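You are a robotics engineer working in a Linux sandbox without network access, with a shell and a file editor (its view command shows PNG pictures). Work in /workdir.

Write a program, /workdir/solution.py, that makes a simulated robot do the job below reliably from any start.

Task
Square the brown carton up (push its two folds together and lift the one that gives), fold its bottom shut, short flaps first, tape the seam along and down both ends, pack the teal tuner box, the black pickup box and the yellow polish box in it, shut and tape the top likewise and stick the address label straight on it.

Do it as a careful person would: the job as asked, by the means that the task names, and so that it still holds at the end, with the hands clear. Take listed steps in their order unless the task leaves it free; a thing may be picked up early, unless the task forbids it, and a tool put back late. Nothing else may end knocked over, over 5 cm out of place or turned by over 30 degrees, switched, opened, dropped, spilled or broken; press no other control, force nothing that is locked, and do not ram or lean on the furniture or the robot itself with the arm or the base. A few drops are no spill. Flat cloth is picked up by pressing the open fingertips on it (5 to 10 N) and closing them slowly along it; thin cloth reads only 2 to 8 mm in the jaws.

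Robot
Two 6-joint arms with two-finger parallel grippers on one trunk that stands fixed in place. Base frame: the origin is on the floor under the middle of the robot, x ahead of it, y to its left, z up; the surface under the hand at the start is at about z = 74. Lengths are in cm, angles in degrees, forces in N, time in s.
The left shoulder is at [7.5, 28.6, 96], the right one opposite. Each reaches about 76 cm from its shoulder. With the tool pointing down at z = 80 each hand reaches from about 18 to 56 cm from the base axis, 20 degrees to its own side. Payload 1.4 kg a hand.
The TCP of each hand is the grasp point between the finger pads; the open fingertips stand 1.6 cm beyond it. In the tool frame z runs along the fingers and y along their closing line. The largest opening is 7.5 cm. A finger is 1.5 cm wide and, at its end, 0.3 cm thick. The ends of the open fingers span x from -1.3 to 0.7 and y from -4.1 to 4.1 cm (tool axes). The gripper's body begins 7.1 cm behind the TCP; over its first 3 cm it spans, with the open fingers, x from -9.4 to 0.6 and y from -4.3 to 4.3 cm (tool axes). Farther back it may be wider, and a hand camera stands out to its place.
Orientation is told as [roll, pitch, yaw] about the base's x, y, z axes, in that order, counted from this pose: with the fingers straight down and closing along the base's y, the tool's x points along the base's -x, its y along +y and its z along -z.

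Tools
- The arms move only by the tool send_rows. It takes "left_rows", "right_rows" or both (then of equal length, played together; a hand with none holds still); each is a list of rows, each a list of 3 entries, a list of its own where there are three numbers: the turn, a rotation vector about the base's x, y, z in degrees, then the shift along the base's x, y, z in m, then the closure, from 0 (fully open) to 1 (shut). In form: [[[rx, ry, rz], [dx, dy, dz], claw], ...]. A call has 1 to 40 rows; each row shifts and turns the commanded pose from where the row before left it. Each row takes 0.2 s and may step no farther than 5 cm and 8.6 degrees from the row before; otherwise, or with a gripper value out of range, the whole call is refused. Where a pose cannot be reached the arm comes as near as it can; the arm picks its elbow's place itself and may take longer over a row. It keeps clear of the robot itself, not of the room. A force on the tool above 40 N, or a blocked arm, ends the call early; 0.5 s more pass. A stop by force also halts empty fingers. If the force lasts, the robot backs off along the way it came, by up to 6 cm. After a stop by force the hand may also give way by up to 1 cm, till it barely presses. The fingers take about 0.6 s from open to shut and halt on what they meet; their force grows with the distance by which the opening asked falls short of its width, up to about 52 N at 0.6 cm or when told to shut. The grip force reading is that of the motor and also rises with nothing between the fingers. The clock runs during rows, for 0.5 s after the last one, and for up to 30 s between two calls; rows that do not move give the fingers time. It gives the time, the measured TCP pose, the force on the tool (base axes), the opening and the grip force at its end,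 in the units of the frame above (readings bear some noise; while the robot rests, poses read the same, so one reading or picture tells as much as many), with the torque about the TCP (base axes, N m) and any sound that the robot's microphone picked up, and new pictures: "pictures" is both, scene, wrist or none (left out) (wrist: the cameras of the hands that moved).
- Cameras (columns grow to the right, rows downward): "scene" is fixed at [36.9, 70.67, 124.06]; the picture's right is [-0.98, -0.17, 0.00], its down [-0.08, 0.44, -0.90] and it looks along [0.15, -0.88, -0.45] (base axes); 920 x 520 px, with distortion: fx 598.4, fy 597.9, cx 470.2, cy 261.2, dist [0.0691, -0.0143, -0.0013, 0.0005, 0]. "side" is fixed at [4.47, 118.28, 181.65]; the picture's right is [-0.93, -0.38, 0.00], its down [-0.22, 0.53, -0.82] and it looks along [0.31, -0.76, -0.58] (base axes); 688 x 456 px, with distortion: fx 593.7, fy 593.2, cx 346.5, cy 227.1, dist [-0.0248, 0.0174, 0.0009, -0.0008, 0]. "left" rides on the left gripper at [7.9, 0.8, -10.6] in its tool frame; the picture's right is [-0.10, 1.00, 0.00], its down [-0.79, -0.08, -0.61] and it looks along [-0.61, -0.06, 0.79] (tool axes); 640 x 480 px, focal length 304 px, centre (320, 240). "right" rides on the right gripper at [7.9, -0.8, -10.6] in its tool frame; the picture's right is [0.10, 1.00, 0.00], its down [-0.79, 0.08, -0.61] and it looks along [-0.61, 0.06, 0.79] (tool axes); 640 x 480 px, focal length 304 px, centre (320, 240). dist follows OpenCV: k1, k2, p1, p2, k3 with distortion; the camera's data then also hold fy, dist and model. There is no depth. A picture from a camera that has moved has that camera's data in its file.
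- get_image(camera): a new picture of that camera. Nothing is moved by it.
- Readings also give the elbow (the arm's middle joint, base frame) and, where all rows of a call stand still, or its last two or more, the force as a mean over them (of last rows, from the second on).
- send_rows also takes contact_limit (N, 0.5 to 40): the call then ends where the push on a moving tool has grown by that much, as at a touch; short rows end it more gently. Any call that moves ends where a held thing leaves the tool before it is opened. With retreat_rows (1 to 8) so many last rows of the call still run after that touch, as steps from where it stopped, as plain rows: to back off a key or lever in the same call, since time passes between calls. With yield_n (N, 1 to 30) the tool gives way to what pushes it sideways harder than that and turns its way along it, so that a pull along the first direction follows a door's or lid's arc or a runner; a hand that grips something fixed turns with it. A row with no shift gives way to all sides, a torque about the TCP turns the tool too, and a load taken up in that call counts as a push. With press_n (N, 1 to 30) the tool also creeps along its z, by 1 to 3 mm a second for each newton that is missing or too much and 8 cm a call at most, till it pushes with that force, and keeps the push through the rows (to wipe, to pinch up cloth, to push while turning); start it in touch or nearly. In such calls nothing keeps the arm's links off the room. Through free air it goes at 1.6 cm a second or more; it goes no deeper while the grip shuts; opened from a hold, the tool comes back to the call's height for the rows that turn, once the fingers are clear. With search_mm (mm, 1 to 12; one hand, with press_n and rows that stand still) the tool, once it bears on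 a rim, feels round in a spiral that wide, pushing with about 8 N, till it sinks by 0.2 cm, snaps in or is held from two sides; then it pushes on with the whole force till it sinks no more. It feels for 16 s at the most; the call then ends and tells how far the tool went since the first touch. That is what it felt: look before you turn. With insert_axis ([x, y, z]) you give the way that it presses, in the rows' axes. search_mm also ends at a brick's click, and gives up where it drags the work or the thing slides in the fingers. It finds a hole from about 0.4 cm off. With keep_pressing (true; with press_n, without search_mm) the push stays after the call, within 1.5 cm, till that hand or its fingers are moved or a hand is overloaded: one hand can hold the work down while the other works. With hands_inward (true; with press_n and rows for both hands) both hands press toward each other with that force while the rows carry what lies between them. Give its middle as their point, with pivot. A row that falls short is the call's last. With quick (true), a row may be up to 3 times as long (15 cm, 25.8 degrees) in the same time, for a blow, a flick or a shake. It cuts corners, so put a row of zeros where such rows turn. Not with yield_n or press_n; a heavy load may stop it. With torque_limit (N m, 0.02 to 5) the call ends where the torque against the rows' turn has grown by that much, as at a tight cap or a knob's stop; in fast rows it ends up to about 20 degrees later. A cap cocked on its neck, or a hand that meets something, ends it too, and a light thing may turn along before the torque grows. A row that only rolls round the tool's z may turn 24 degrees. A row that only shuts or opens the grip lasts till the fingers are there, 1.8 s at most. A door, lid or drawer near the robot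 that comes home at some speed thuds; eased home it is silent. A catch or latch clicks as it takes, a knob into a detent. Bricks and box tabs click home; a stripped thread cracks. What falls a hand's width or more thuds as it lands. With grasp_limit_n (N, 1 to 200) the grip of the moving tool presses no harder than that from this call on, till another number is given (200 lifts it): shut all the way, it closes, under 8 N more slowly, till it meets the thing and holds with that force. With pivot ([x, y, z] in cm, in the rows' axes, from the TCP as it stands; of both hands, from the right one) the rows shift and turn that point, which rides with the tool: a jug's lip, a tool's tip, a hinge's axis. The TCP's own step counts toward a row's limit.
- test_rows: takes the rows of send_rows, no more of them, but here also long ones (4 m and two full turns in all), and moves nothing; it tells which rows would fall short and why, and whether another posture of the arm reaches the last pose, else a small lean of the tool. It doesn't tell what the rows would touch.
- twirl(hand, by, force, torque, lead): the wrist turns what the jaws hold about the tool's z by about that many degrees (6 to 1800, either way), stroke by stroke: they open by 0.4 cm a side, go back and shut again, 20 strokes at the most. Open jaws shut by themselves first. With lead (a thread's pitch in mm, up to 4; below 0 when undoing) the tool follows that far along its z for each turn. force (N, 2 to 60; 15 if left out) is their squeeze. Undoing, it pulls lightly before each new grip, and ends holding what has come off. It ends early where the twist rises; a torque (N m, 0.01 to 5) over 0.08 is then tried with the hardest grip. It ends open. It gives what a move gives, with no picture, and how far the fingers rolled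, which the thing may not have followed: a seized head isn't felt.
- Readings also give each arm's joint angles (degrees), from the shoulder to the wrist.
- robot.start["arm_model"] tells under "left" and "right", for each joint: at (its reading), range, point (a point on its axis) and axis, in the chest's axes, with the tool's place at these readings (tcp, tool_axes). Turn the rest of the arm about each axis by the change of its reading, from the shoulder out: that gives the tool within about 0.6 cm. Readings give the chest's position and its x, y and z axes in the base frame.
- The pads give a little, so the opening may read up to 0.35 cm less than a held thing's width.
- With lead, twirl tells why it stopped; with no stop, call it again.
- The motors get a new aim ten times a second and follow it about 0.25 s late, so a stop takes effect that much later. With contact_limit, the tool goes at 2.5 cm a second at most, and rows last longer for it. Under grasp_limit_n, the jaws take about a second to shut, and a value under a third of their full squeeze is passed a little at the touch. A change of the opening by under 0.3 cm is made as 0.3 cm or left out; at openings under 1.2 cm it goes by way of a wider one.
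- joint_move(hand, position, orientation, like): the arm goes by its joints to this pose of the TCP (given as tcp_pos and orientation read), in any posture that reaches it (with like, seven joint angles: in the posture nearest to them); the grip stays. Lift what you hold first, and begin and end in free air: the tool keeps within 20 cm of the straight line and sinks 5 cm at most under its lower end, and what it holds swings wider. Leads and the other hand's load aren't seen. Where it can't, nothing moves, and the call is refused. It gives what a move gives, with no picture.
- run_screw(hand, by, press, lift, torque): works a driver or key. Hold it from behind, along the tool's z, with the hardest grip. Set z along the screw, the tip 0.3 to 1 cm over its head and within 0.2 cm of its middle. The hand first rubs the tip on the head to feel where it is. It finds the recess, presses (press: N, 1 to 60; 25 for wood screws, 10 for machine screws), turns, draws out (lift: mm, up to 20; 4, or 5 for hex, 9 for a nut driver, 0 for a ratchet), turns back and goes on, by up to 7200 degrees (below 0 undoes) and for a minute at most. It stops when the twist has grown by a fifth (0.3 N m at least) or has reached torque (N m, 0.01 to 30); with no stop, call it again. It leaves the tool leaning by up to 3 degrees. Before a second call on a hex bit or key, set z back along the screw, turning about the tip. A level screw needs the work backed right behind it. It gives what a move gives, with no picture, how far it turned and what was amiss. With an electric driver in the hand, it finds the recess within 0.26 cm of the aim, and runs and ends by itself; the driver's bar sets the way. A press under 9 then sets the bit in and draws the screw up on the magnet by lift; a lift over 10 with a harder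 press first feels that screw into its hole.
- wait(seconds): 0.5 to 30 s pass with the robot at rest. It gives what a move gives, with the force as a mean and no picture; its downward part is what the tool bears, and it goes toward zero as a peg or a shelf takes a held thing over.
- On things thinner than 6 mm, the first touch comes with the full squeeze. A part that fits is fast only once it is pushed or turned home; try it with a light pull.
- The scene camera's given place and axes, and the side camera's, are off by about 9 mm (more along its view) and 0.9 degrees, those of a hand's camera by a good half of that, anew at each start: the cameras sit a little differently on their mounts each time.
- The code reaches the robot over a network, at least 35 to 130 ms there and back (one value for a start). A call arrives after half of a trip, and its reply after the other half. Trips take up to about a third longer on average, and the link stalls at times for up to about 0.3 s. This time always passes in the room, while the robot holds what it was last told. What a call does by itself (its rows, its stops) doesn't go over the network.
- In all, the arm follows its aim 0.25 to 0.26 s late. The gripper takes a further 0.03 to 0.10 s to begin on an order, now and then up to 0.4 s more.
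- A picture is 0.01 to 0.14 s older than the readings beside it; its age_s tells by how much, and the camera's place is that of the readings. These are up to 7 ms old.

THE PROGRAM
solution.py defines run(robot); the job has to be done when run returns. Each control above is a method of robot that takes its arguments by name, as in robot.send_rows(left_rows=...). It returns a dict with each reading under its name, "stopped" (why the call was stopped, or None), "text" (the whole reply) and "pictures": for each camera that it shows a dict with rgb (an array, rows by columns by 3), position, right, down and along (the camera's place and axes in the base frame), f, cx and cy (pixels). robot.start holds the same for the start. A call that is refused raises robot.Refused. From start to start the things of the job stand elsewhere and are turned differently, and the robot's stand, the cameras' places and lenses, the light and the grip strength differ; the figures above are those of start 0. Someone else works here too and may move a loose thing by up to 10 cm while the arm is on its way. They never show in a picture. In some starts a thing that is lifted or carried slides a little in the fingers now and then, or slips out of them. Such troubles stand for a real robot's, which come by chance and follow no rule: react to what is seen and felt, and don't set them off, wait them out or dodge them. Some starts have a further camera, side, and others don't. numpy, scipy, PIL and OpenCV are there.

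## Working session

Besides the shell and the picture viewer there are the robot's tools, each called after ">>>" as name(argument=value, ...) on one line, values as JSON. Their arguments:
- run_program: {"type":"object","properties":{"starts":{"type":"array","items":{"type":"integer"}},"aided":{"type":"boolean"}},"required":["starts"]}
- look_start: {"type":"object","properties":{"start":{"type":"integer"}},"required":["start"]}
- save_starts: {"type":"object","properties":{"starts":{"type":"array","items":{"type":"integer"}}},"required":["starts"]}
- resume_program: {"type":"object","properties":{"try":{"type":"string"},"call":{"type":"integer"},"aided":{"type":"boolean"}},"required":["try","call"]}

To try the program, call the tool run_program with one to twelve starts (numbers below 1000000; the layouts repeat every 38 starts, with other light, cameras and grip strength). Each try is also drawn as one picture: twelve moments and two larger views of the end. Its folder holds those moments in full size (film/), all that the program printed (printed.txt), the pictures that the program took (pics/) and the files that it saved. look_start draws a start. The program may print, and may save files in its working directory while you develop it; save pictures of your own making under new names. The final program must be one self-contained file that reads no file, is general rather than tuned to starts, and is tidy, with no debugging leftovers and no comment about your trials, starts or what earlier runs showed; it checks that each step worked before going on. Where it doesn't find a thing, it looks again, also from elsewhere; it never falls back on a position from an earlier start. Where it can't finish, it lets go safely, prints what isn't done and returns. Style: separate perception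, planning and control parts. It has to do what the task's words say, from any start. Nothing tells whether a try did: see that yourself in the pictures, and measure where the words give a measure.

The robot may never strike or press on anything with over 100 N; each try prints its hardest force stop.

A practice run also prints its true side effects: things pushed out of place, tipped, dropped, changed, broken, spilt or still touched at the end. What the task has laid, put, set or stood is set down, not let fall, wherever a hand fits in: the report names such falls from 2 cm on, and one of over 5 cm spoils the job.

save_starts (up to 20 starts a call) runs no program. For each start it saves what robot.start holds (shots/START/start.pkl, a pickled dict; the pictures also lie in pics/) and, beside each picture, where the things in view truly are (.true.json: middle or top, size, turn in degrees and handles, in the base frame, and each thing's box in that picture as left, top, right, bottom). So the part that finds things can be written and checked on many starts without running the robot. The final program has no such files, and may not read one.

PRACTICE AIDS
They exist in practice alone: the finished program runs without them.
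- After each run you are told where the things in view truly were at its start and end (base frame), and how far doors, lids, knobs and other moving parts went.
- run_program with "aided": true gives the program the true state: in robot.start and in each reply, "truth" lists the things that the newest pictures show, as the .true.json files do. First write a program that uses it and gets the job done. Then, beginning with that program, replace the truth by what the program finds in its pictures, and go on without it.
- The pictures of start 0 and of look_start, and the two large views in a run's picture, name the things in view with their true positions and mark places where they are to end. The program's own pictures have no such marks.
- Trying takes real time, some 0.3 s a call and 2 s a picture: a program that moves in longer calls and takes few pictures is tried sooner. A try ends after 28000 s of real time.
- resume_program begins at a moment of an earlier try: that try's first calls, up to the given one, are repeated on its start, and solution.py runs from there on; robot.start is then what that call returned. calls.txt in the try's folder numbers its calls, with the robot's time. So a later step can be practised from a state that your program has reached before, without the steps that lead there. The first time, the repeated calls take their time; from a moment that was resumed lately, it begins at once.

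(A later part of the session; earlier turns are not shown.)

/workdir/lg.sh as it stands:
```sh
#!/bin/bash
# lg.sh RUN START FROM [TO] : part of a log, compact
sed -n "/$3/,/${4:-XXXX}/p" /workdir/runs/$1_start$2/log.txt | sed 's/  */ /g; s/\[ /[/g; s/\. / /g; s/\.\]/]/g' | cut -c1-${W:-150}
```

>>> run_program(starts=[2,3,6,14,21,28,1,29], aided=true)

```text
start 2: the program ran to its end; ended at 165 s after 91 calls; force stops 1, the hardest at 45 N; side effects: none; picture: runs/075_start2/film.png
truly, at the start (base frame, cm): brown carton middle [44.7, 11.1, 74.2], turned -72.0 degrees; teal tuner box middle [53.8, -23.6, 76.0], turned 1.0 degrees; brown carton inside top [40.4, 9.8, 82.3], turned -72.0 degrees; black pickup box middle [32.4, -31.9, 75.7], turned 95.0 degrees; yellow polish box middle [50.9, -33.5, 75.7], turned 101.0 degrees; address label middle [69.5, -28.2, 81.5], turned -77.0 degrees; brown carton left bottom flap middle [35.4, 11.3, 74.8], turned to 0.0 degrees (shut 90.0, open 0.0); brown carton front bottom flap middle [36.0, 8.4, 74.2], turned to 0.0 degrees (shut 90.0, open 0.0); grey bar magnet middle [37.5, 48.5, 74.4], turned -90.0 degrees; brown carton left wall middle [43.8, 14.0, 74.8], turned to 2.0 degrees (shut 90.0, open 0.0); grey bar magnet middle [42.5, 48.5, 74.4], turned -90.0 degrees; brown carton back bottom flap middle [40.8, -6.9, 75.1], turned to 0.0 degrees (shut 90.0, open 0.0); brown carton left top flap middle [52.1, 16.6, 74.8], turned to 0.0 degrees (shut 90.0, open 0.0); wound coil middle [49.0, 48.0, 74.7], turned -90.0 degrees; red tape gun middle [52.5, 33.5, 76.9], turned 5.0 degrees; brown carton back wall middle [49.5, -4.1, 75.1], turned to 178.0 degrees (shut 90.0, open 0.0)
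truly, at the end (base frame, cm): brown carton middle [46.8, 6.9, 74.2], turned -76.0 degrees; teal tuner box middle [53.8, -23.5, 76.0], turned 0.0 degrees; brown carton inside top [42.4, 5.9, 82.3], turned -76.0 degrees; black pickup box middle [32.4, -31.9, 75.7], turned 95.0 degrees; yellow polish box middle [50.9, -33.5, 75.7], turned 101.0 degrees; address label middle [69.5, -28.2, 81.5], turned -77.0 degrees; brown carton back bottom flap middle [38.5, 2.2, 90.3], turned to 0.0 degrees (shut 90.0, open 0.0); brown carton back wall middle [47.4, 4.3, 90.3], turned to 99.6 degrees (shut 90.0, open 0.0); brown carton left bottom flap middle [36.0, 14.4, 82.3], turned to 0.0 degrees (shut 90.0, open 0.0); brown carton right bottom flap middle [41.2, -7.3, 82.2], turned to -0.0 degrees (shut 90.0, open 0.0); brown carton back top flap middle [56.3, 6.5, 90.3], turned to 0.0 degrees (shut 90.0, open 0.0); brown carton left wall middle [44.5, 16.5, 82.3], turned to 80.4 degrees (shut 90.0, open 0.0); brown carton right wall middle [49.7, -5.3, 82.2], turned to 80.4 degrees (shut 90.0, open 0.0); brown carton front bottom flap middle [37.9, 4.8, 74.2], turned to 0.9 degrees (shut 90.0, open 0.0); brown carton left top flap middle [53.0, 18.5, 82.3], turned to 0.0 degrees (shut 90.0, open 0.0); brown carton right top flap middle [58.2, -3.2, 82.2], turned to -0.0 degrees (shut 90.0, open 0.0)
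truly, parts that move: brown carton left bottom flap turns from 90 (shut) to 0 (open) degrees: 0 at the start, 0 to 0 on the way, 0 at the end; brown carton front bottom flap turns from 90 (shut) to 0 (open) degrees: 0 at the start, 0 to 0.9 on the way, 0.9 at the end; brown carton left wall turns from 90 (shut) to 0 (open) degrees: 2 at the start, 2 to 135.1 on the way, 80.4 at the end; brown carton back bottom flap turns from 90 (shut) to 0 (open) degrees: 0 at the start, 0 to 0 on the way, 0 at the end; brown carton left top flap turns from 90 (shut) to 0 (open) degrees: 0 at the start, 0 to 0 on the way, 0 at the end; brown carton back wall turns from 90 (shut) to 0 (open) degrees: 178 at the start, 45 to 178 on the way, 99.6 at the end; brown carton front top flap turns from 90 (shut) to 0 (open) degrees: 0 at the start, 0 to 0.5 on the way, 0.5 at the end; brown carton back top flap turns from 90 (shut) to 0 (open) degrees: 0 at the start, 0 to 0 on the way, 0 at the end
trouble in stand_up the carton is not as it should be

start 3: the program ran to its end; ended at 299 s after 154 calls; force stops 0; side effects: none; picture: runs/075_start3/film.png
truly, at the start (base frame, cm): brown carton middle [54.1, 8.7, 74.2], turned -106.0 degrees; teal tuner box middle [48.1, -24.9, 76.0], turned -80.0 degrees; brown carton inside top [49.8, 9.9, 82.3], turned -106.0 degrees; black pickup box middle [39.2, -25.2, 75.7], turned -81.0 degrees; yellow polish box middle [40.2, -35.7, 75.7], turned -173.0 degrees; address label middle [59.9, -34.5, 81.5], turned -70.0 degrees; brown carton back bottom flap middle [40.8, -4.1, 75.1], turned to 0.0 degrees (shut 90.0, open 0.0); brown carton right bottom flap middle [40.3, -7.1, 74.5], turned to -0.0 degrees (shut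 90.0, open 0.0); brown carton front bottom flap middle [45.3, 11.3, 74.2], turned to 0.0 degrees (shut 90.0, open 0.0); brown carton left bottom flap middle [46.5, 14.0, 74.8], turned to 0.0 degrees (shut 90.0, open 0.0); brown carton back wall middle [49.5, -6.7, 75.1], turned to 178.0 degrees (shut 90.0, open 0.0); brown carton left wall middle [54.9, 11.6, 74.8], turned to 2.0 degrees (shut 90.0, open 0.0); brown carton back top flap middle [58.3, -9.3, 75.1], turned to 0.0 degrees (shut 90.0, open 0.0); brown carton front top flap middle [62.8, 6.1, 74.2], turned to 0.0 degrees (shut 90.0, open 0.0); brown carton left top flap middle [63.3, 9.1, 74.8], turned to 0.0 degrees (shut 90.0, open 0.0); label feeder middle [62.4, -33.6, 77.7], turned -70.0 degrees
truly, at the end (base frame, cm): brown carton middle [40.9, 6.7, 87.1], turned -142.0 degrees; teal tuner box middle [48.1, -24.9, 76.0], turned -80.0 degrees; brown carton inside top [45.9, 0.2, 91.6], turned -142.0 degrees; black pickup box middle [39.2, -25.2, 75.7], turned -81.0 degrees; yellow polish box middle [40.2, -35.7, 75.7], turned -173.0 degrees; address label middle [59.9, -34.5, 81.5], turned -70.0 degrees; brown carton right bottom flap middle [35.0, -7.8, 95.9], turned to 0.1 degrees (shut 90.0, open 0.0); brown carton front bottom flap middle [40.9, 6.7, 96.3], turned to -0.1 degrees (shut 90.0, open 0.0); brown carton back bottom flap middle [46.7, -8.6, 96.3], turned to 0.0 degrees (shut 90.0, open 0.0); brown carton left bottom flap middle [52.7, 5.9, 95.9], turned to 0.0 degrees (shut 90.0, open 0.0); brown carton right wall middle [35.0, -7.8, 87.1], turned to 72.6 degrees (shut 90.0, open 0.0); brown carton back wall middle [46.7, -8.6, 87.1], turned to 107.4 degrees (shut 90.0, open 0.0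); brown carton left wall middle [52.7, 5.9, 87.1], turned to 72.6 degrees (shut 90.0, open 0.0); brown carton front top flap middle [40.9, 6.6, 78.0], turned to 1.1 degrees (shut 90.0, open 0.0); brown carton right top flap middle [35.0, -7.8, 78.4], turned to -0.0 degrees (shut 90.0, open 0.0); brown carton back top flap middle [46.7, -8.5, 78.0], turned to 0.6 degrees (shut 90.0, open 0.0)
truly, parts that move: brown carton back bottom flap turns from 90 (shut) to 0 (open) degrees: 0 at the start, 0 to 0 on the way, 0 at the end; brown carton right bottom flap turns from 90 (shut) to 0 (open) degrees: -0 at the start, -0 to 0.1 on the way, 0.1 at the end; brown carton front bottom flap turns from 90 (shut) to 0 (open) degrees: 0 at the start, -2.4 to 1.7 on the way, -0.1 at the end; brown carton left bottom flap turns from 90 (shut) to 0 (open) degrees: 0 at the start, 0 to 0 on the way, 0 at the end; brown carton back wall turns from 90 (shut) to 0 (open) degrees: 178 at the start, 45 to 178 on the way, 107.4 at the end; brown carton left wall turns from 90 (shut) to 0 (open) degrees: 2 at the start, 2 to 135.1 on the way, 72.6 at the end; brown carton back top flap turns from 90 (shut) to 0 (open) degrees: 0 at the start, 0 to 0.6 on the way, 0.6 at the end; brown carton front top flap turns from 90 (shut) to 0 (open) degrees: 0 at the start, 0 to 1.4 on the way, 1.1 at the end
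trouble in fold the left hand has no room to work

start 6: the program ran to its end; ended at 243 s after 122 calls; force stops 0; side effects: none; picture: runs/075_start6/film.png
truly, at the start (base frame, cm): brown carton middle [45.8, 9.6, 74.2], turned -83.0 degrees; teal tuner box middle [44.3, -23.6, 76.0], turned -79.0 degrees; brown carton inside top [41.3, 9.0, 82.3], turned -83.0 degrees; black pickup box middle [35.3, -26.2, 75.7], turned 91.0 degrees; yellow polish box middle [56.2, -25.9, 75.7], turned 113.0 degrees; address label middle [69.1, -29.3, 81.5], turned -78.0 degrees; brown carton front bottom flap middle [36.7, 8.5, 74.2], turned to 0.0 degrees (shut 90.0, open 0.0); brown carton left bottom flap middle [36.7, 11.5, 74.8], turned to 0.0 degrees (shut 90.0, open 0.0); brown carton back bottom flap middle [38.5, -7.4, 75.1], turned to 0.0 degrees (shut 90.0, open 0.0); brown carton right bottom flap middle [39.3, -10.3, 74.5], turned to -0.0 degrees (shut 90.0, open 0.0); brown carton left wall middle [45.4, 12.5, 74.8], turned to 2.0 degrees (shut 90.0, open 0.0); brown carton back wall middle [47.6, -6.3, 75.1], turned to 178.0 degrees (shut 90.0, open 0.0); brown carton left top flap middle [54.1, 13.5, 74.8], turned to 0.0 degrees (shut 90.0, open 0.0); brown carton front top flap middle [54.8, 10.6, 74.2], turned to 0.0 degrees (shut 90.0, open 0.0); brown carton back top flap middle [56.7, -5.3, 75.1], turned to 0.0 degrees (shut 90.0, open 0.0); red tape gun middle [49.6, 30.9, 76.9], turned 2.0 degrees
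truly, at the end (base frame, cm): brown carton middle [45.7, 5.0, 74.2], turned -88.0 degrees; teal tuner box middle [44.3, -23.6, 76.0], turned -79.0 degrees; brown carton inside top [41.2, 4.9, 82.3], turned -88.0 degrees; black pickup box middle [35.3, -26.2, 75.7], turned 91.0 degrees; yellow polish box middle [56.2, -25.9, 75.7], turned 113.0 degrees; address label middle [69.1, -29.3, 81.5], turned -78.0 degrees; brown carton back bottom flap middle [36.6, 2.2, 90.3], turned to 0.0 degrees (shut 90.0, open 0.0); brown carton back wall middle [45.8, 2.4, 90.3], turned to 99.4 degrees (shut 90.0, open 0.0); brown carton right bottom flap middle [37.3, -7.7, 82.2], turned to -0.0 degrees (shut 90.0, open 0.0); brown carton left bottom flap middle [36.7, 14.7, 82.3], turned to -0.0 degrees (shut 90.0, open 0.0); brown carton back top flap middle [54.9, 2.7, 90.4], turned to -0.9 degrees (shut 90.0, open 0.0); brown carton right wall middle [46.0, -7.5, 82.2], turned to 80.6 degrees (shut 90.0, open 0.0); brown carton left wall middle [45.4, 14.9, 82.3], turned to 80.6 degrees (shut 90.0, open 0.0); brown carton front bottom flap middle [36.6, 4.8, 74.2], turned to 1.0 degrees (shut 90.0, open 0.0); brown carton right top flap middle [54.8, -7.2, 82.2], turned to -0.0 degrees (shut 90.0, open 0.0); brown carton left top flap middle [54.2, 15.1, 82.3], turned to 1.2 degrees (shut 90.0, open 0.0)
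truly, parts that move: brown carton front bottom flap turns from 90 (shut) to 0 (open) degrees: 0 at the start, 0 to 1.2 on the way, 1 at the end; brown carton left bottom flap turns from 90 (shut) to 0 (open) degrees: 0 at the start, 0 to 0 on the way, -0 at the end; brown carton back bottom flap turns from 90 (shut) to 0 (open) degrees: 0 at the start, 0 to 0 on the way, 0 at the end; brown carton right bottom flap turns from 90 (shut) to 0 (open) degrees: -0 at the start, -0 to -0 on the way, -0 at the end; brown carton left wall turns from 90 (shut) to 0 (open) degrees: 2 at the start, 2 to 135.1 on the way, 80.6 at the end; brown carton back wall turns from 90 (shut) to 0 (open) degrees: 178 at the start, 45 to 178 on the way, 99.4 at the end; brown carton left top flap turns from 90 (shut) to 0 (open) degrees: 0 at the start, 0 to 5.5 on the way, 1.2 at the end; brown carton front top flap turns from 90 (shut) to 0 (open) degrees: 0 at the start, 0 to 1 on the way, 1 at the end
trouble in stand_up the carton is not as it should be

start 14: the program ran to its end; ended at 198 s after 103 calls; force stops 0; side effects: none; picture: runs/075_start14/film.png
truly, at the start (base frame, cm): brown carton middle [47.8, 10.9, 74.2], turned -115.0 degrees; teal tuner box middle [43.5, -26.5, 76.0], turned -91.0 degrees; brown carton inside top [43.8, 12.8, 82.3], turned -115.0 degrees; black pickup box middle [33.6, -26.1, 75.7], turned -97.0 degrees; yellow polish box middle [52.6, -26.4, 75.7], turned 72.0 degrees; address label middle [63.3, -31.3, 81.5], turned -107.0 degrees; brown carton right wall middle [39.7, -6.3, 74.5], turned to 2.0 degrees (shut 90.0, open 0.0); brown carton back bottom flap middle [32.7, 0.3, 75.1], turned to 0.0 degrees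 (shut 90.0, open 0.0); brown carton front bottom flap middle [39.5, 14.8, 74.2], turned to 0.0 degrees (shut 90.0, open 0.0); brown carton left bottom flap middle [41.2, 17.3, 74.8], turned to 0.0 degrees (shut 90.0, open 0.0); brown carton right top flap middle [47.6, -10.1, 74.5], turned to -0.0 degrees (shut 90.0, open 0.0); brown carton back wall middle [41.0, -3.6, 75.1], turned to 178.0 degrees (shut 90.0, open 0.0); brown carton right bottom flap middle [31.8, -2.6, 74.5], turned to -0.0 degrees (shut 90.0, open 0.0); brown carton back top flap middle [49.2, -7.5, 75.1], turned to 0.0 degrees (shut 90.0, open 0.0); brown carton left wall middle [49.1, 13.6, 74.8], turned to 2.0 degrees (shut 90.0, open 0.0); brown carton front top flap middle [56.1, 7.0, 74.2], turned to 0.0 degrees (shut 90.0, open 0.0)
truly, at the end (base frame, cm): brown carton middle [40.5, 6.5, 87.1], turned -142.0 degrees; teal tuner box middle [43.5, -26.5, 76.0], turned -91.0 degrees; brown carton inside top [45.5, 0.0, 91.6], turned -142.0 degrees; black pickup box middle [33.6, -26.1, 75.7], turned -97.0 degrees; yellow polish box middle [52.6, -26.4, 75.7], turned 72.0 degrees; address label middle [63.3, -31.3, 81.5], turned -107.0 degrees; brown carton right bottom flap middle [34.8, -7.8, 95.9], turned to 0.5 degrees (shut 90.0, open 0.0); brown carton front bottom flap middle [40.6, 6.5, 96.3], turned to 0.4 degrees (shut 90.0, open 0.0); brown carton back bottom flap middle [46.7, -8.6, 96.3], turned to 0.0 degrees (shut 90.0, open 0.0); brown carton left bottom flap middle [52.5, 5.7, 95.9], turned to 0.0 degrees (shut 90.0, open 0.0); brown carton right wall middle [34.7, -7.9, 87.1], turned to 74.1 degrees (shut 90.0, open 0.0); brown carton back wall middle [46.7, -8.6, 87.1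], turned to 105.9 degrees (shut 90.0, open 0.0); brown carton left wall middle [52.5, 5.7, 87.1], turned to 74.1 degrees (shut 90.0, open 0.0); brown carton right top flap middle [34.7, -7.8, 78.4], turned to -0.0 degrees (shut 90.0, open 0.0); brown carton front top flap middle [40.6, 6.5, 78.0], turned to 0.9 degrees (shut 90.0, open 0.0); brown carton back top flap middle [46.6, -8.6, 78.0], turned to 1.2 degrees (shut 90.0, open 0.0)
truly, parts that move: brown carton right wall turns from 90 (shut) to 0 (open) degrees: 2 at the start, 2 to 135.1 on the way, 74.1 at the end; brown carton back bottom flap turns from 90 (shut) to 0 (open) degrees: 0 at the start, 0 to 0 on the way, 0 at the end; brown carton front bottom flap turns from 90 (shut) to 0 (open) degrees: 0 at the start, -2.3 to 0.5 on the way, 0.4 at the end; brown carton left bottom flap turns from 90 (shut) to 0 (open) degrees: 0 at the start, 0 to 0 on the way, 0 at the end; brown carton right top flap turns from 90 (shut) to 0 (open) degrees: -0 at the start, -0 to -0 on the way, -0 at the end; brown carton back wall turns from 90 (shut) to 0 (open) degrees: 178 at the start, 45 to 178 on the way, 105.9 at the end; brown carton right bottom flap turns from 90 (shut) to 0 (open) degrees: -0 at the start, -0 to 0.5 on the way, 0.5 at the end; brown carton back top flap turns from 90 (shut) to 0 (open) degrees: 0 at the start, 0 to 1.2 on the way, 1.2 at the end
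trouble in fold the left hand has no room to work

start 21: the program ran to its end; ended at 296 s after 160 calls; force stops 1, the hardest at 43 N; side effects: none; picture: runs/075_start21/film.png
truly, at the start (base frame, cm): brown carton middle [28.2, 2.7, 74.2], turned -83.0 degrees; teal tuner box middle [36.8, -33.7, 76.0], turned 84.0 degrees; brown carton inside top [23.8, 2.2, 82.3], turned -83.0 degrees; black pickup box middle [22.4, -34.4, 75.7], turned -83.0 degrees; yellow polish box middle [44.6, -28.1, 75.7], turned -83.0 degrees; address label middle [56.3, -40.8, 81.5], turned -64.0 degrees; brown carton left wall middle [27.8, 5.7, 74.8], turned to 2.0 degrees (shut 90.0, open 0.0); brown carton left bottom flap middle [19.2, 4.6, 74.8], turned to 0.0 degrees (shut 90.0, open 0.0); brown carton front bottom flap middle [19.2, 1.6, 74.2], turned to 0.0 degrees (shut 90.0, open 0.0); brown carton left top flap middle [36.5, 6.8, 74.8], turned to 0.0 degrees (shut 90.0, open 0.0); brown carton front top flap middle [37.3, 3.9, 74.2], turned to 0.0 degrees (shut 90.0, open 0.0); brown carton back wall middle [30.3, -13.1, 75.1], turned to 178.0 degrees (shut 90.0, open 0.0); brown carton back bottom flap middle [21.2, -14.3, 75.1], turned to 0.0 degrees (shut 90.0, open 0.0); brown carton back top flap middle [39.3, -12.0, 75.1], turned to 0.0 degrees (shut 90.0, open 0.0); brown carton right wall middle [30.7, -16.1, 74.5], turned to 2.0 degrees (shut 90.0, open 0.0); brown carton right bottom flap middle [22.0, -17.2, 74.5], turned to -0.0 degrees (shut 90.0, open 0.0)
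truly, at the end (base frame, cm): brown carton middle [32.7, 12.2, 74.2], turned -95.0 degrees; teal tuner box middle [36.8, -33.7, 76.0], turned 84.0 degrees; brown carton inside top [28.3, 12.6, 82.3], turned -95.0 degrees; black pickup box middle [22.4, -34.4, 75.7], turned -83.0 degrees; yellow polish box middle [44.6, -28.1, 75.7], turned -83.0 degrees; address label middle [56.3, -40.8, 81.5], turned -64.0 degrees; brown carton back bottom flap middle [22.6, 1.7, 85.8], turned to 0.0 degrees (shut 90.0, open 0.0); brown carton back wall middle [31.7, 0.9, 85.8], turned to 135.4 degrees (shut 90.0, open 0.0); brown carton right bottom flap middle [22.5, -3.8, 79.8], turned to -0.2 degrees (shut 90.0, open 0.0); brown carton left bottom flap middle [24.5, 18.3, 80.1], turned to 1.3 degrees (shut 90.0, open 0.0); brown carton right wall middle [31.2, -4.6, 79.9], turned to 44.6 degrees (shut 90.0, open 0.0); brown carton left wall middle [33.2, 17.6, 80.1], turned to 44.6 degrees (shut 90.0, open 0.0); brown carton back top flap middle [40.8, 0.0, 85.8], turned to 0.0 degrees (shut 90.0, open 0.0); brown carton right top flap middle [39.9, -5.3, 79.8], turned to -0.0 degrees (shut 90.0, open 0.0); brown carton front bottom flap middle [23.6, 13.0, 74.2], turned to 0.6 degrees (shut 90.0, open 0.0); brown carton left top flap middle [41.9, 16.8, 80.1], turned to 0.9 degrees (shut 90.0, open 0.0)
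truly, parts that move: brown carton left wall turns from 90 (shut) to 0 (open) degrees: 2 at the start, 2 to 135 on the way, 44.6 at the end; brown carton left bottom flap turns from 90 (shut) to 0 (open) degrees: 0 at the start, 0 to 1.3 on the way, 1.3 at the end; brown carton front bottom flap turns from 90 (shut) to 0 (open) degrees: 0 at the start, 0 to 1.2 on the way, 0.6 at the end; brown carton left top flap turns from 90 (shut) to 0 (open) degrees: 0 at the start, 0 to 2.3 on the way, 0.9 at the end; brown carton front top flap turns from 90 (shut) to 0 (open) degrees: 0 at the start, 0 to 1.8 on the way, 0.5 at the end; brown carton back wall turns from 90 (shut) to 0 (open) degrees: 178 at the start, 45 to 178 on the way, 135.4 at the end; brown carton back bottom flap turns from 90 (shut) to 0 (open) degrees: 0 at the start, 0 to 0 on the way, 0 at the end; brown carton back top flap turns from 90 (shut) to 0 (open) degrees: 0 at the start, 0 to 0 on the way, 0 at the end
trouble in stand_up it does not stay square

start 28: the program ran to its end; ended at 212 s after 102 calls; force stops 0; side effects: none; picture: runs/075_start28/film.png
truly, at the start (base frame, cm): brown carton middle [37.8, 4.4, 74.2], turned -93.0 degrees; teal tuner box middle [34.6, -40.7, 76.0], turned 163.0 degrees; brown carton inside top [33.4, 4.6, 82.3], turned -93.0 degrees; black pickup box middle [31.8, -28.9, 75.7], turned -92.0 degrees; yellow polish box middle [45.7, -31.6, 75.7], turned -86.0 degrees; address label middle [55.2, -32.7, 81.5], turned -88.0 degrees; brown carton left bottom flap middle [29.3, 7.8, 74.8], turned to 0.0 degrees (shut 90.0, open 0.0); brown carton front bottom flap middle [28.7, 4.9, 74.2], turned to 0.0 degrees (shut 90.0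, open 0.0); brown carton left wall middle [38.0, 7.4, 74.8], turned to 2.0 degrees (shut 90.0, open 0.0); brown carton back bottom flap middle [27.8, -11.1, 75.1], turned to 0.0 degrees (shut 90.0, open 0.0); brown carton back wall middle [37.0, -11.6, 75.1], turned to 178.0 degrees (shut 90.0, open 0.0); brown carton right bottom flap middle [28.1, -14.1, 74.5], turned to -0.0 degrees (shut 90.0, open 0.0); brown carton left top flap middle [46.7, 6.9, 74.8], turned to 0.0 degrees (shut 90.0, open 0.0); brown carton front top flap middle [47.0, 3.8, 74.2], turned to 0.0 degrees (shut 90.0, open 0.0); brown carton right wall middle [36.8, -14.6, 74.5], turned to 2.0 degrees (shut 90.0, open 0.0); red tape gun middle [35.9, 26.1, 76.9], turned 4.0 degrees
truly, at the end (base frame, cm): brown carton middle [36.3, 12.5, 74.2], turned -94.0 degrees; teal tuner box middle [34.6, -40.7, 76.0], turned 163.0 degrees; brown carton inside top [31.8, 12.7, 82.3], turned -94.0 degrees; black pickup box middle [31.8, -28.9, 75.7], turned -92.0 degrees; yellow polish box middle [45.7, -31.6, 75.7], turned -86.0 degrees; address label middle [55.2, -32.7, 81.5], turned -88.0 degrees; brown carton back bottom flap middle [26.4, 2.1, 86.2], turned to 0.0 degrees (shut 90.0, open 0.0); brown carton back wall middle [35.6, 1.6, 86.2], turned to 133.1 degrees (shut 90.0, open 0.0); brown carton left bottom flap middle [27.9, 18.7, 80.3], turned to 0.5 degrees (shut 90.0, open 0.0); brown carton back top flap middle [44.7, 1.0, 86.2], turned to 0.0 degrees (shut 90.0, open 0.0); brown carton left wall middle [36.6, 18.1, 80.3], turned to 46.9 degrees (shut 90.0, open 0.0); brown carton right bottom flap middle [26.5, -3.6, 80.1], turned to -0.0 degrees (shut 90.0, open 0.0); brown carton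 right wall middle [35.2, -4.1, 80.1], turned to 46.9 degrees (shut 90.0, open 0.0); brown carton left top flap middle [45.3, 17.6, 80.3], turned to 0.0 degrees (shut 90.0, open 0.0); red tape gun middle [36.1, 27.8, 76.9], turned 4.0 degrees; brown carton right top flap middle [43.9, -4.7, 80.1], turned to -0.0 degrees (shut 90.0, open 0.0)
truly, parts that move: brown carton left bottom flap turns from 90 (shut) to 0 (open) degrees: 0 at the start, 0 to 0.5 on the way, 0.5 at the end; brown carton front bottom flap turns from 90 (shut) to 0 (open) degrees: 0 at the start, 0 to 0.3 on the way, 0.3 at the end; brown carton left wall turns from 90 (shut) to 0 (open) degrees: 2 at the start, 2 to 135.1 on the way, 46.9 at the end; brown carton back bottom flap turns from 90 (shut) to 0 (open) degrees: 0 at the start, 0 to 0 on the way, 0 at the end; brown carton back wall turns from 90 (shut) to 0 (open) degrees: 178 at the start, 45 to 178 on the way, 133.1 at the end; brown carton right bottom flap turns from 90 (shut) to 0 (open) degrees: -0 at the start, -0 to -0 on the way, -0 at the end; brown carton left top flap turns from 90 (shut) to 0 (open) degrees: 0 at the start, 0 to 0 on the way, 0 at the end; brown carton front top flap turns from 90 (shut) to 0 (open) degrees: 0 at the start, 0 to 0.8 on the way, 0.8 at the end
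trouble in stand_up it does not stay square

start 1: the program ran to its end; ended at 200 s after 111 calls; force stops 1, the hardest at 47 N; side effects: none; picture: runs/075_start1/film.png
truly, at the start (base frame, cm): brown carton middle [39.7, -1.7, 74.2], turned -67.0 degrees; teal tuner box middle [42.8, -36.3, 76.0], turned -71.0 degrees; brown carton inside top [35.6, -3.5, 82.3], turned -67.0 degrees; black pickup box middle [30.3, -32.9, 75.7], turned -91.0 degrees; yellow polish box middle [30.7, -45.0, 75.7], turned 21.0 degrees; address label middle [54.8, -39.2, 81.5], turned -70.0 degrees; brown carton left bottom flap middle [30.5, -2.4, 74.8], turned to 0.0 degrees (shut 90.0, open 0.0); brown carton front bottom flap middle [31.3, -5.3, 74.2], turned to 0.0 degrees (shut 90.0, open 0.0); brown carton left wall middle [38.6, 1.0, 74.8], turned to 2.0 degrees (shut 90.0, open 0.0); brown carton back bottom flap middle [37.5, -20.0, 75.1], turned to 0.0 degrees (shut 90.0, open 0.0); brown carton left top flap middle [46.6, 4.4, 74.8], turned to 0.0 degrees (shut 90.0, open 0.0); brown carton front top flap middle [48.2, 1.8, 74.2], turned to 0.0 degrees (shut 90.0, open 0.0); brown carton back wall middle [45.9, -16.5, 75.1], turned to 178.0 degrees (shut 90.0, open 0.0); red tape gun middle [42.0, 22.4, 76.9], turned 10.0 degrees; brown carton back top flap middle [54.4, -12.9, 75.1], turned to 0.0 degrees (shut 90.0, open 0.0); brown carton right top flap middle [55.2, -15.9, 74.5], turned to -0.0 degrees (shut 90.0, open 0.0)
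truly, at the end (base frame, cm): brown carton middle [40.4, -4.3, 74.2], turned -75.0 degrees; teal tuner box middle [42.8, -36.3, 76.0], turned -71.0 degrees; brown carton inside top [36.1, -5.4, 82.3], turned -75.0 degrees; black pickup box middle [30.3, -32.9, 75.7], turned -91.0 degrees; yellow polish box middle [30.7, -45.0, 75.7], turned 21.0 degrees; address label middle [54.8, -39.2, 81.5], turned -70.0 degrees; brown carton back bottom flap middle [32.5, -9.9, 90.2], turned to 0.0 degrees (shut 90.0, open 0.0); brown carton back wall middle [41.3, -7.5, 90.2], turned to 102.2 degrees (shut 90.0, open 0.0); brown carton left wall middle [38.0, 4.9, 82.2], turned to 77.8 degrees (shut 90.0, open 0.0); brown carton right bottom flap middle [35.3, -19.0, 82.1], turned to -0.2 degrees (shut 90.0, open 0.0); brown carton left bottom flap middle [29.5, 2.7, 82.2], turned to 0.0 degrees (shut 90.0, open 0.0); brown carton back top flap middle [50.1, -5.2, 90.2], turned to -0.6 degrees (shut 90.0, open 0.0); brown carton left top flap middle [46.5, 7.1, 82.2], turned to 1.2 degrees (shut 90.0, open 0.0); brown carton right wall middle [43.7, -16.7, 82.2], turned to 77.8 degrees (shut 90.0, open 0.0); brown carton right top flap middle [52.2, -14.5, 82.1], turned to -0.0 degrees (shut 90.0, open 0.0); brown carton front bottom flap middle [31.6, -6.6, 74.2], turned to 1.0 degrees (shut 90.0, open 0.0)
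truly, parts that move: brown carton left bottom flap turns from 90 (shut) to 0 (open) degrees: 0 at the start, 0 to 0 on the way, 0 at the end; brown carton front bottom flap turns from 90 (shut) to 0 (open) degrees: 0 at the start, 0 to 3.5 on the way, 1 at the end; brown carton left wall turns from 90 (shut) to 0 (open) degrees: 2 at the start, 2 to 135 on the way, 77.8 at the end; brown carton back bottom flap turns from 90 (shut) to 0 (open) degrees: 0 at the start, 0 to 0 on the way, 0 at the end; brown carton left top flap turns from 90 (shut) to 0 (open) degrees: 0 at the start, 0 to 4 on the way, 1.2 at the end; brown carton front top flap turns from 90 (shut) to 0 (open) degrees: 0 at the start, 0 to 0.3 on the way, 0.3 at the end; brown carton back wall turns from 90 (shut) to 0 (open) degrees: 178 at the start, 45 to 178 on the way, 102.2 at the end; brown carton back top flap turns from 90 (shut) to 0 (open) degrees: 0 at the start, -0.7 to 0 on the way, -0.6 at the end
trouble in stand_up the hands do not get hold of it

start 29: the program ran to its end; ended at 169 s after 88 calls; force stops 0; side effects: none; picture: runs/075_start29/film.png
truly, at the start (base frame, cm): brown carton middle [46.2, 4.1, 74.2], turned -54.0 degrees; teal tuner box middle [53.9, -42.8, 76.0], turned -165.0 degrees; brown carton inside top [42.6, 1.5, 82.3], turned -54.0 degrees; black pickup box middle [39.1, -38.6, 75.7], turned 120.0 degrees; yellow polish box middle [54.2, -32.0, 75.7], turned -4.0 degrees; address label middle [67.8, -37.8, 81.5], turned -109.0 degrees; brown carton left bottom flap middle [37.3, 1.5, 74.8], turned to 0.0 degrees (shut 90.0, open 0.0); brown carton front bottom flap middle [38.8, -1.2, 74.2], turned to 0.0 degrees (shut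 90.0, open 0.0); brown carton left wall middle [44.5, 6.6, 74.8], turned to 2.0 degrees (shut 90.0, open 0.0); brown carton back bottom flap middle [48.1, -14.2, 75.1], turned to 0.0 degrees (shut 90.0, open 0.0); brown carton right bottom flap middle [50.1, -16.4, 74.5], turned to -0.0 degrees (shut 90.0, open 0.0); brown carton left top flap middle [51.6, 11.7, 74.8], turned to 0.0 degrees (shut 90.0, open 0.0); brown carton back wall middle [55.5, -8.9, 75.1], turned to 178.0 degrees (shut 90.0, open 0.0); brown carton front top flap middle [53.6, 9.4, 74.2], turned to 0.0 degrees (shut 90.0, open 0.0); label feeder middle [70.2, -38.7, 77.7], turned -109.0 degrees; brown carton back top flap middle [62.9, -3.6, 75.1], turned to 0.0 degrees (shut 90.0, open 0.0)
truly, at the end (base frame, cm): brown carton middle [49.4, 1.3, 74.2], turned -64.0 degrees; teal tuner box middle [53.9, -42.8, 76.0], turned -165.0 degrees; brown carton inside top [45.3, -0.6, 82.3], turned -64.0 degrees; black pickup box middle [39.1, -38.6, 75.7], turned 120.0 degrees; yellow polish box middle [54.2, -32.0, 75.7], turned -4.0 degrees; address label middle [67.8, -37.8, 81.5], turned -109.0 degrees; brown carton back bottom flap middle [43.0, -6.6, 89.8], turned to 1.6 degrees (shut 90.0, open 0.0); brown carton left bottom flap middle [37.5, 5.6, 82.1], turned to 0.0 degrees (shut 90.0, open 0.0); brown carton back wall middle [51.3, -2.6, 89.9], turned to 105.8 degrees (shut 90.0, open 0.0); brown carton left wall middle [45.4, 9.4, 82.1], turned to 74.2 degrees (shut 90.0, open 0.0); brown carton right bottom flap middle [47.4, -14.6, 82.0], turned to -1.3 degrees (shut 90.0, open 0.0); brown carton back top flap middle [59.5, 1.4, 90.0], turned to -0.2 degrees (shut 90.0, open 0.0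); brown carton front bottom flap middle [41.1, -2.7, 74.2], turned to 0.9 degrees (shut 90.0, open 0.0); brown carton left top flap middle [53.3, 13.2, 82.1], turned to 1.2 degrees (shut 90.0, open 0.0); brown carton right wall middle [55.2, -10.7, 82.0], turned to 74.2 degrees (shut 90.0, open 0.0)
truly, parts that move: brown carton left bottom flap turns from 90 (shut) to 0 (open) degrees: 0 at the start, 0 to 0 on the way, 0 at the end; brown carton front bottom flap turns from 90 (shut) to 0 (open) degrees: 0 at the start, 0 to 4.8 on the way, 0.9 at the end; brown carton left wall turns from 90 (shut) to 0 (open) degrees: 2 at the start, 2 to 135.1 on the way, 74.2 at the end; brown carton back bottom flap turns from 90 (shut) to 0 (open) degrees: 0 at the start, 0 to 2.6 on the way, 1.6 at the end; brown carton right bottom flap turns from 90 (shut) to 0 (open) degrees: -0 at the start, -1.3 to -0 on the way, -1.3 at the end; brown carton left top flap turns from 90 (shut) to 0 (open) degrees: 0 at the start, 0 to 2.6 on the way, 1.2 at the end; brown carton back wall turns from 90 (shut) to 0 (open) degrees: 178 at the start, 45 to 178 on the way, 105.8 at the end; brown carton front top flap turns from 90 (shut) to 0 (open) degrees: 0 at the start, 0 to 1.2 on the way, 1 at the end
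trouble in stand_up the carton is not as it should be
```

```bash
cd /workdir && for s in 2 6 3; do echo "--- $s"; W=150 ./lg.sh 075 $s "== stand_up" | grep -v "agree [0-9\[]\|^ spread" | cut -c1-150 | awk '!/^#/ || / l .* r / || /force|reach|block/' | head -34; done
```

```text
--- 2
== stand_up from call 71 cpu 23
 clamp [6 -1 8] [6 0 8] -> [43.5 -1 ] 88 cpu 1.66
#74 t137 l [40.6 13.8 81 ] F2 g0.0 r [46.8 -9.7 81.8] F5 g0.0 w 80.4 
#75 t138 l [40.6 13.7 81 ] F3 g0.0 r [46.8 -10.2 81.6] F6 g0.0 w 80.4 
#78 t141 l [40.6 12.8 81.5] F3 g0.0 r [46.4 -9.9 80.7] F3 g0.0 w 76.7 
#79 t144 l [40.2 12.5 90.8] F2 g0.0 r [46.7 -9.7 89.7] F2 g0.0 w 78.3 
#80 t146 l [41.6 11.6 93.4] F2 g0.0 r [45.5 -11 92.4] F3 g0.0 w 78.3 
#81 t148 l [43.3 10.5 90.7] F3 g0.0 r [43.7 -12.3 89.3] F2 g0.0 w 78.0 
#82 t149 l [43.6 13 90.8] F3 g0.0 r [44 -15.5 88.7] F4 g0.0 w 82.5 
 TRUE [47.2 5.8 82.3] 103.3 up 90 wall 80.4 B [0, 0, 1, 0] T [0, 0, 0, 0]
 TRUE [47.2 5.8 82.3] 103.3 up 90 wall 80.4 B [0, 0, 1, 0] T [0, 0, 0, 0]
!! TROUBLE the carton is not as it should be ['stand_up:2332', 'stand_up:2033', 'standing:1923', 'inspect:1905']
 TRUE [47.2 5.8 82.3] 103.3 up 90 wall 80.4 B [0, 0, 1, 0] T [0, 0, 0, 0]
--- 6
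== stand_up from call 71 cpu 22
 clamp [7 0 7] [6 0 8] -> [43.5 -1 ] 88 cpu 1.39
#74 t142 l [41.8 13.2 80.9] F3 g0.0 r [42.5 -11.9 81.6] F6 g0.0 w 85.1 
#75 t143 l [41.9 12.3 81.3] F4 g0.0 r [42.5 -11.3 81.8] F4 g0.0 w 84.3 
#76 t146 l [41.5 12 90.6] F2 g0.0 r [42.6 -10.8 90.8] F1 g0.0 w 84.4 
#77 t148 l [42.2 11.1 93.9] F4 g0.0 r [43 -11.5 93.6] F3 g0.0 w 84.4 
#78 t150 l [42.9 10.2 91 ] F2 g0.0 r [43 -12.3 90.6] F1 g0.0 w 84.0 
#79 t151 l [43.1 13.4 90.1] F2 g0.0 r [43.3 -15.2 90.1] F2 g0.0 w 79.8 
 TRUE [46.3 0.7 82.2] 92.3 up 90 wall 79.8 B [0, 0, 1, 0] T [1, 0, 1, -1]
 clamp [7 0 7] [6 0 8] -> [43.5 -1 ] 88 cpu 1.52
#86 t167 l [41.4 13.4 81 ] F3 g0.0 r [42.4 -11.6 81.7] F3 g0.0 w 79.8 
#87 t169 l [41.5 12.5 81.5] F3 g0.0 r [42.5 -10.9 81.7] F4 g0.0 w 78.4 
#88 t172 l [40.9 12.2 90.7] F4 g0.0 r [42.5 -10.6 91 ] F2 g0.0 w 77.7 
#89 t174 l [41.8 11.2 93.8] F5 g0.0 r [42.9 -11.3 93.5] F3 g0.0 w 77.7 
#90 t175 l [41.9 14.4 93.1] F1 g0.0 r [43 -14.2 93.3] F3 g0.0 w 77.7 
 TRUE [46 2.3 82.2] 92.3 up 90 wall 77.7 B [0, 0, 1, 0] T [1, 0, 1, -1]
 TRUE [45.9 3.4 82.3] 92.3 up 90 wall 82.6 B [0, 0, 1, 0] T [1, 0, 1, -1]
 clamp [7 0 7] [6 0 8] -> [43.5 -1 ] 88 cpu 1.56
#105 t215 l [41.1 15.6 80.8] F5 g0.0 r [41.9 -9.1 81.9] F4 g0.0 w 82.6 
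#106 t216 l [41.2 15.6 80.9] F2 g0.0 r [42 -9.3 81.8] F4 g0.0 w 82.6 
#107 t217 l [41.3 15.8 80.9] F3 g0.0 r [42.1 -9.4 81.8] F2 g0.0 w 82.6 
#109 t220 l [41.4 14.9 81.6] F3 g0.0 r [41.8 -8.7 81.6] F4 g0.0 w 80.6 
#110 t222 l [40.9 14.6 90.9] F2 g0.0 r [42.1 -8.5 90.8] F2 g0.0 w 83.4 
#111 t224 l [42 12.5 93.9] F1 g0.0 r [42.6 -10.4 93.5] F2 g0.0 w 83.4 
#112 t226 l [43.1 10.4 91.1] F3 g0.0 r [43 -12.4 90.4] F3 g0.0 w 83.4 
#113 t228 l [43.3 13.6 90.3] F3 g0.0 r [43 -15.4 89.8] F4 g0.0 w 80.6 
 TRUE [45.8 3.6 82.3] 91.7 up 90 wall 80.6 B [0, 0, 1, 0] T [1, 0, 1, -1]
 TRUE [45.8 3.6 82.3] 91.7 up 90 wall 80.6 B [0, 0, 1, 0] T [1, 0, 1, -1]
!! TROUBLE the carton is not as it should be ['stand_up:2332', 'stand_up:2033', 'standing:1923', 'inspect:1905']
 TRUE [45.8 3.6 82.3] 91.7 up 90 wall 80.6 B [0, 0, 1, 0] T [1, 0, 1, -1]
--- 3
== stand_up from call 125 cpu 54
 clamp [6 0 8] [6 1 8] -> [43.5 -1 ] 67 cpu 1.66
#128 t251 l [50.3 7 81.4] F2 g0.0 r [39.9 -16 81.7] F3 g0.0 w 86.1 
#129 t252 l [49.7 6.2 81.4] F4 g0.0 r [40.3 -15.4 82 ] F4 g0.0 w 86.2 
#130 t255 l [49.3 6.4 90.4] F6 g0.0 r [40.5 -15.3 90.7] F3 g0.0 w 87.6 
#131 t257 l [48.2 7.9 93.6] F6 g0.0 r [39.8 -13.5 93.6] F2 g0.0 w 75.2 
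#132 t259 l [47.4 9.6 90.8] F2 g0.0 r [39 -11.6 90.8] F2 g0.0 w 70.2 
#133 t260 l [49.2 12.3 90.5] F5 g0.0 r [38.4 -14.6 90 ] F3 g0.0 w 70.2 
 TRUE [45 -1.9 87.1] 79.0 up 180 wall 70.2 B [0, 0, 1, 0] T [0, 0, 1, 0]
 shift right [44.9 -1.8] 79 -> [43.5 -1 ] 38 tool z [0.1 0.5 -0.9] cpu 0.15
 TRUE [43.9 -0.7 87.1] 38.0 up 180 wall 72.6 B [0, 0, 0, 0] T [0, 0, 1, 1]
== fold from call 153 cpu 60
!! TROUBLE the left hand has no room to work ['fold:2338', 'shut:2082', 'g:2425', 'short_flaps:2089', 'plan_short_flaps:1470', 'choose:987']
 TRUE [43.9 -0.7 87.1] 38.0 up 180 wall 72.6 B [0, 0, 0, 0] T [0, 0, 1, 1]
```

```bash
cd /workdir && python3 exp/clampsee.py 075_start2:74:82 075_start6:74:79 075_start6:86:90 075_start3:128:133; for s in 14 21 28 1 29; do echo "--- $s"; W=110 ./lg.sh 075 $s "== stand_up" | grep " l .* r \|force\|clamp\|TROUB" | head -9; done
```

```text
74 [47.3  2.8 82.2] tilt 0 roll 0 wall 80 [ 0.3 -0.9  4.2] [-0.1  0.4  3.9] housing 7.5 5.4 
75 [47.3  2.8 82.2] tilt 0 roll 0 wall 80 [ 0.2 -0.9  4.2] [0.4 0.2 4.1] housing 7.5 6.1 
76 [47.3  2.8 82.2] tilt 0 roll 0 wall 80 [ 0.2 -0.9  4.2] [ 0.8 -0.7  4.4] housing 7.5 6.6 
77 [47.3  2.8 82.2] tilt 0 roll 0 wall 80 [ 0.2 -0.9  4.2] [ 0.8 -0.8  4.5] housing 7.5 6.6 
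78 [47.5  2.4 82.1] tilt 0 roll 0 wall 77 [-0.1 -0.3  4.4] [-0.3 -0.7  4.4] housing 7.2 5.0 
79 [46.9  4.3 82.2] tilt 0 roll 0 wall 78 [-0.4  9.2  5.1] [-0.2  8.4  3.9] housing 8.0 10.5 
80 [46.9  4.3 82.2] tilt 0 roll 0 wall 78 [-1.  11.9  4. ] [ 0.1 11.2  5.5] housing 11.2 12.3 
81 [46.9  4.2 82.2] tilt 0 roll 0 wall 78 [-2.8  9.1  2.7] [1.5 8.  7.6] housing 6.6 14.1 
82 [47.   6.  82.3] tilt 0 roll 0 wall 82 [-2.9  9.   2.5] [7.1 7.1 8.2] housing 6.7 19.9 
74 [46.4  0.6 82.3] tilt 0 roll 0 wall 85 [ 0.5 -0.7  4.2] [ 0.5 -0.   4.3] housing 7.3 6.6 
75 [46.5  0.5 82.3] tilt 0 roll 0 wall 84 [-0.2 -0.2  4.3] [-0.3  0.2  4.3] housing 6.8 5.9 
76 [46.2  1.3 82.3] tilt 0 roll 0 wall 84 [-0.3  9.   4.4] [-0.9  9.4  4.1] housing 12.8 11.4 
77 [46.2  1.3 82.3] tilt 0 roll 0 wall 84 [-0.9 12.3  3.7] [-0.5 12.2  3.8] housing 3.3 2.7 
78 [46.2  1.3 82.3] tilt 0 roll 0 wall 84 [-2.   9.4  3. ] [0.5 9.1 3.7] housing 10.8 11.9 
79 [46.3  0.6 82.2] tilt 0 roll 0 wall 80 [2.4 8.6 2.7] [2.1 8.9 3.6] housing 15.2 13.4 
86 [46.3  0.6 82.2] tilt 0 roll 0 wall 80 [ 0.8 -0.6  4.4] [0.1 0.3 4.3] housing 8.1 5.7 
87 [46.5  0.8 82.5] tilt 0 roll 2 wall 78 [-0.1  0.   4.4] [-0.4 -0.4  4.5] housing 7.3 5.2 
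88 [46.   2.3 82.2] tilt 0 roll 0 wall 78 [0.1 9.5 4.6] [-1.2  9.8  4. ] housing 12.6 11.0 
89 [46.   2.3 82.2] tilt 0 roll 0 wall 78 [-0.3 12.7  3.8] [-1.1 12.4  3.6] housing 5.3 0.6 
90 [46.   2.3 82.2] tilt 0 roll 0 wall 78 [ 2.7 11.9  3.6] [ 1.8 12.1  3.6] housing 7.7 3.1 
128 [48.6 -6.1 82.3] tilt 0 roll 0 wall 86 [ 0.7 -0.7  4.3] [ 0.5 -0.1  4.7] housing 7.3 6.0 
129 [48.6 -6.  82.3] tilt 0 roll 0 wall 86 [-0.3 -0.7  4.5] [-0.1  0.2  4.6] housing 6.4 5.5 
130 [48.3 -5.7 88.4] tilt 37 roll 0 wall 88 [-0.3 -0.8  4.7] [-0.1 -0.3  5.2] housing 6.5 5.8 
131 [45.1 -3.5 88.5] tilt 78 roll 0 wall 75 [-0.2 -0.9  5.2] [-0.  -5.1  4.8] housing 6.5 6.7 
132 [44.9 -2.  87.1] tilt 90 roll 0 wall 70 [-0.2 -0.7  3.9] [ 0.1 -4.7  4.3] housing 5.8 6.4 
133 [44.9 -2.  87.1] tilt 90 roll 0 wall 70 [3.  0.6 3.6] [ 3.  -4.7  3.4] housing 8.8 9.2 
--- 14
 clamp [6 0 8] [4 4 8] -> [43.5 -1 ] 62 cpu 1.09
#74 t148 l [44.2 9.3 81.2] F6 g0.0 r [30.6 -11.4 81.6] F4 g0.0 w 85.8 
#76 t151 l [43.6 8.9 81.3] F4 g0.0 r [31 -10.9 81.7] F4 g0.0 w 86.6 
#77 t154 l [43.2 9 90.5] F6 g0.0 r [31.2 -11 90.5] F4 g0.0 w 86.6 
#78 t156 l [46.1 9.2 93.6] F2 g0.0 r [34.9 -11.2 93.2] F5 g0.0 w 80.7 
#79 t158 l [48.5 9.3 90.9] F3 g0.0 r [38.7 -11.5 90.5] F4 g0.0 w 73.8 
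#80 t160 l [50.1 12 90.3] F5 g0.0 r [37.3 -13.9 89.9] F4 g0.0 w 73.8 
!! TROUBLE the left hand has no room to work ['fold:2338', 'shut:2082', 'g:2425', 'short_flaps:2089', 'plan_sh
--- 21
 clamp [7 -2 7] [6 -0 8] -> [38.5 2 ] 88 cpu 1.48
#132 t230 l [28.4 7.2 81 ] F3 g0.0 r [31.3 -17.7 81.8] F3 g0.0 w 85.4 
#133 t231 l [28.5 7.3 80.9] F3 g0.0 r [31.5 -17.6 81.7] F3 g0.0 w 85.4 
#135 t233 l [28.7 6.7 81.1] F4 g0.0 r [31.6 -17 81.9] F5 g0.0 w 83.8 
#136 t236 l [28.5 6.3 90.7] F2 g0.0 r [31.4 -16.6 91 ] F3 g0.0 w 79.3 
#137 t239 l [33.2 9.8 93.8] F4 g0.0 r [34.6 -13 93.9] F2 g0.0 w 79.3 
#138 t241 l [38.3 13.4 91 ] F2 g0.0 r [38.2 -9.1 92.3] F9 g0.0 w 80.3 
#139 t243 l [38.2 16.7 90.1] F3 g0.0 r [38.9 -12.2 91.3] F4 g0.0 w 68.5 
!! TROUBLE it does not stay square ['stand_up:2334', 'true_up:1983']
--- 28
 clamp [7 -1 7] [6 -0 8] -> [38.5 2 ] 88 cpu 1.72
#72 t138 l [32.2 6.8 80.8] F4 g0.0 r [31.7 -18.4 81.6] F3 g0.0 w 83.4 
#73 t140 l [32.1 6 81.2] F4 g0.0 r [31.8 -17.7 81.8] F5 g0.0 w 83.2 
#74 t142 l [31.7 5.7 90.7] F3 g0.0 r [31.9 -17.3 91.1] F2 g0.0 w 80.1 
#75 t145 l [34.6 9.5 93.9] F3 g0.0 r [35.1 -13.3 93.7] F2 g0.0 w 80.1 
#76 t147 l [37.8 13.4 90.9] F2 g0.0 r [37.9 -8.7 92.9] F17 g0.0 w 83.4 
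#77 t149 l [37.9 16.4 90.1] F4 g0.0 r [38.2 -11.9 91.8] F14 g0.0 w 71.2 
!! TROUBLE it does not stay square ['stand_up:2334', 'true_up:1983']
--- 1
 clamp [6 -4 7] [7 -0 7] -> [43.5 -1 ] 88 cpu 1.7
#74 t138 l [35.5 1.7 81.3] F1 g0.0 r [42.9 -22 81.4] F4 g0.0 w 85.0 
#75 t138 l [35.4 1.8 81.1] F1 g0.0 r [43.1 -21.9 81.9] F1 g0.0 w 85.0 
#78 t142 l [35.7 1.1 81.5] F5 g0.0 r [42.9 -21.5 81.9] F4 g0.0 w 84.2 
#79 t144 l [35.5 0.7 91.3] F2 g0.0 r [42.5 -21 90.9] F2 g0.0 w 83.3 
#80 t146 l [34.4 3.6 90.2] F2 g0.0 r [43.7 -23.9 90.9] F4 g0.0 w 83.3 
 clamp [6 -4 7] [7 -0 7] -> [43.5 -1 ] 88 cpu 1.75
#87 t161 l [35.3 2.5 81.2] F2 g0.0 r [41.9 -21.4 81.5] F4 g0.0 w 83.3 
#88 t162 l [35.3 2.5 81.2] F2 g0.0 r [42.4 -21.4 81.9] F3 g0.0 w 83.3 
--- 29
 clamp [5 -3 8] [6 0 8] -> [43.5 -1 ] 88 cpu 1.17
#74 t142 l [41.6 8.4 81 ] F3 g0.0 r [53.7 -13.5 82.3] F6 g0.0 w 87.0 
#75 t143 l [41.9 7.8 81.2] F4 g0.0 r [53.2 -12.8 82.3] F7 g0.0 w 87.3 
#76 t146 l [41.7 7.2 91 ] F3 g0.0 r [53 -12.4 91.3] F3 g0.0 w 78.2 
#77 t148 l [42.4 9.2 93.7] F3 g0.0 r [48.3 -12.8 93.9] F4 g0.0 w 78.2 
#78 t151 l [43.4 10.4 90.7] F3 g0.0 r [43.4 -12.5 90.8] F4 g0.0 w 78.1 
#79 t153 l [43.8 13.4 90.1] F3 g0.0 r [44.1 -15.4 90.6] F2 g0.0 w 74.2 
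!! TROUBLE the carton is not as it should be ['stand_up:2332', 'stand_up:2033', 'standing:1923', 'inspect:1905
```

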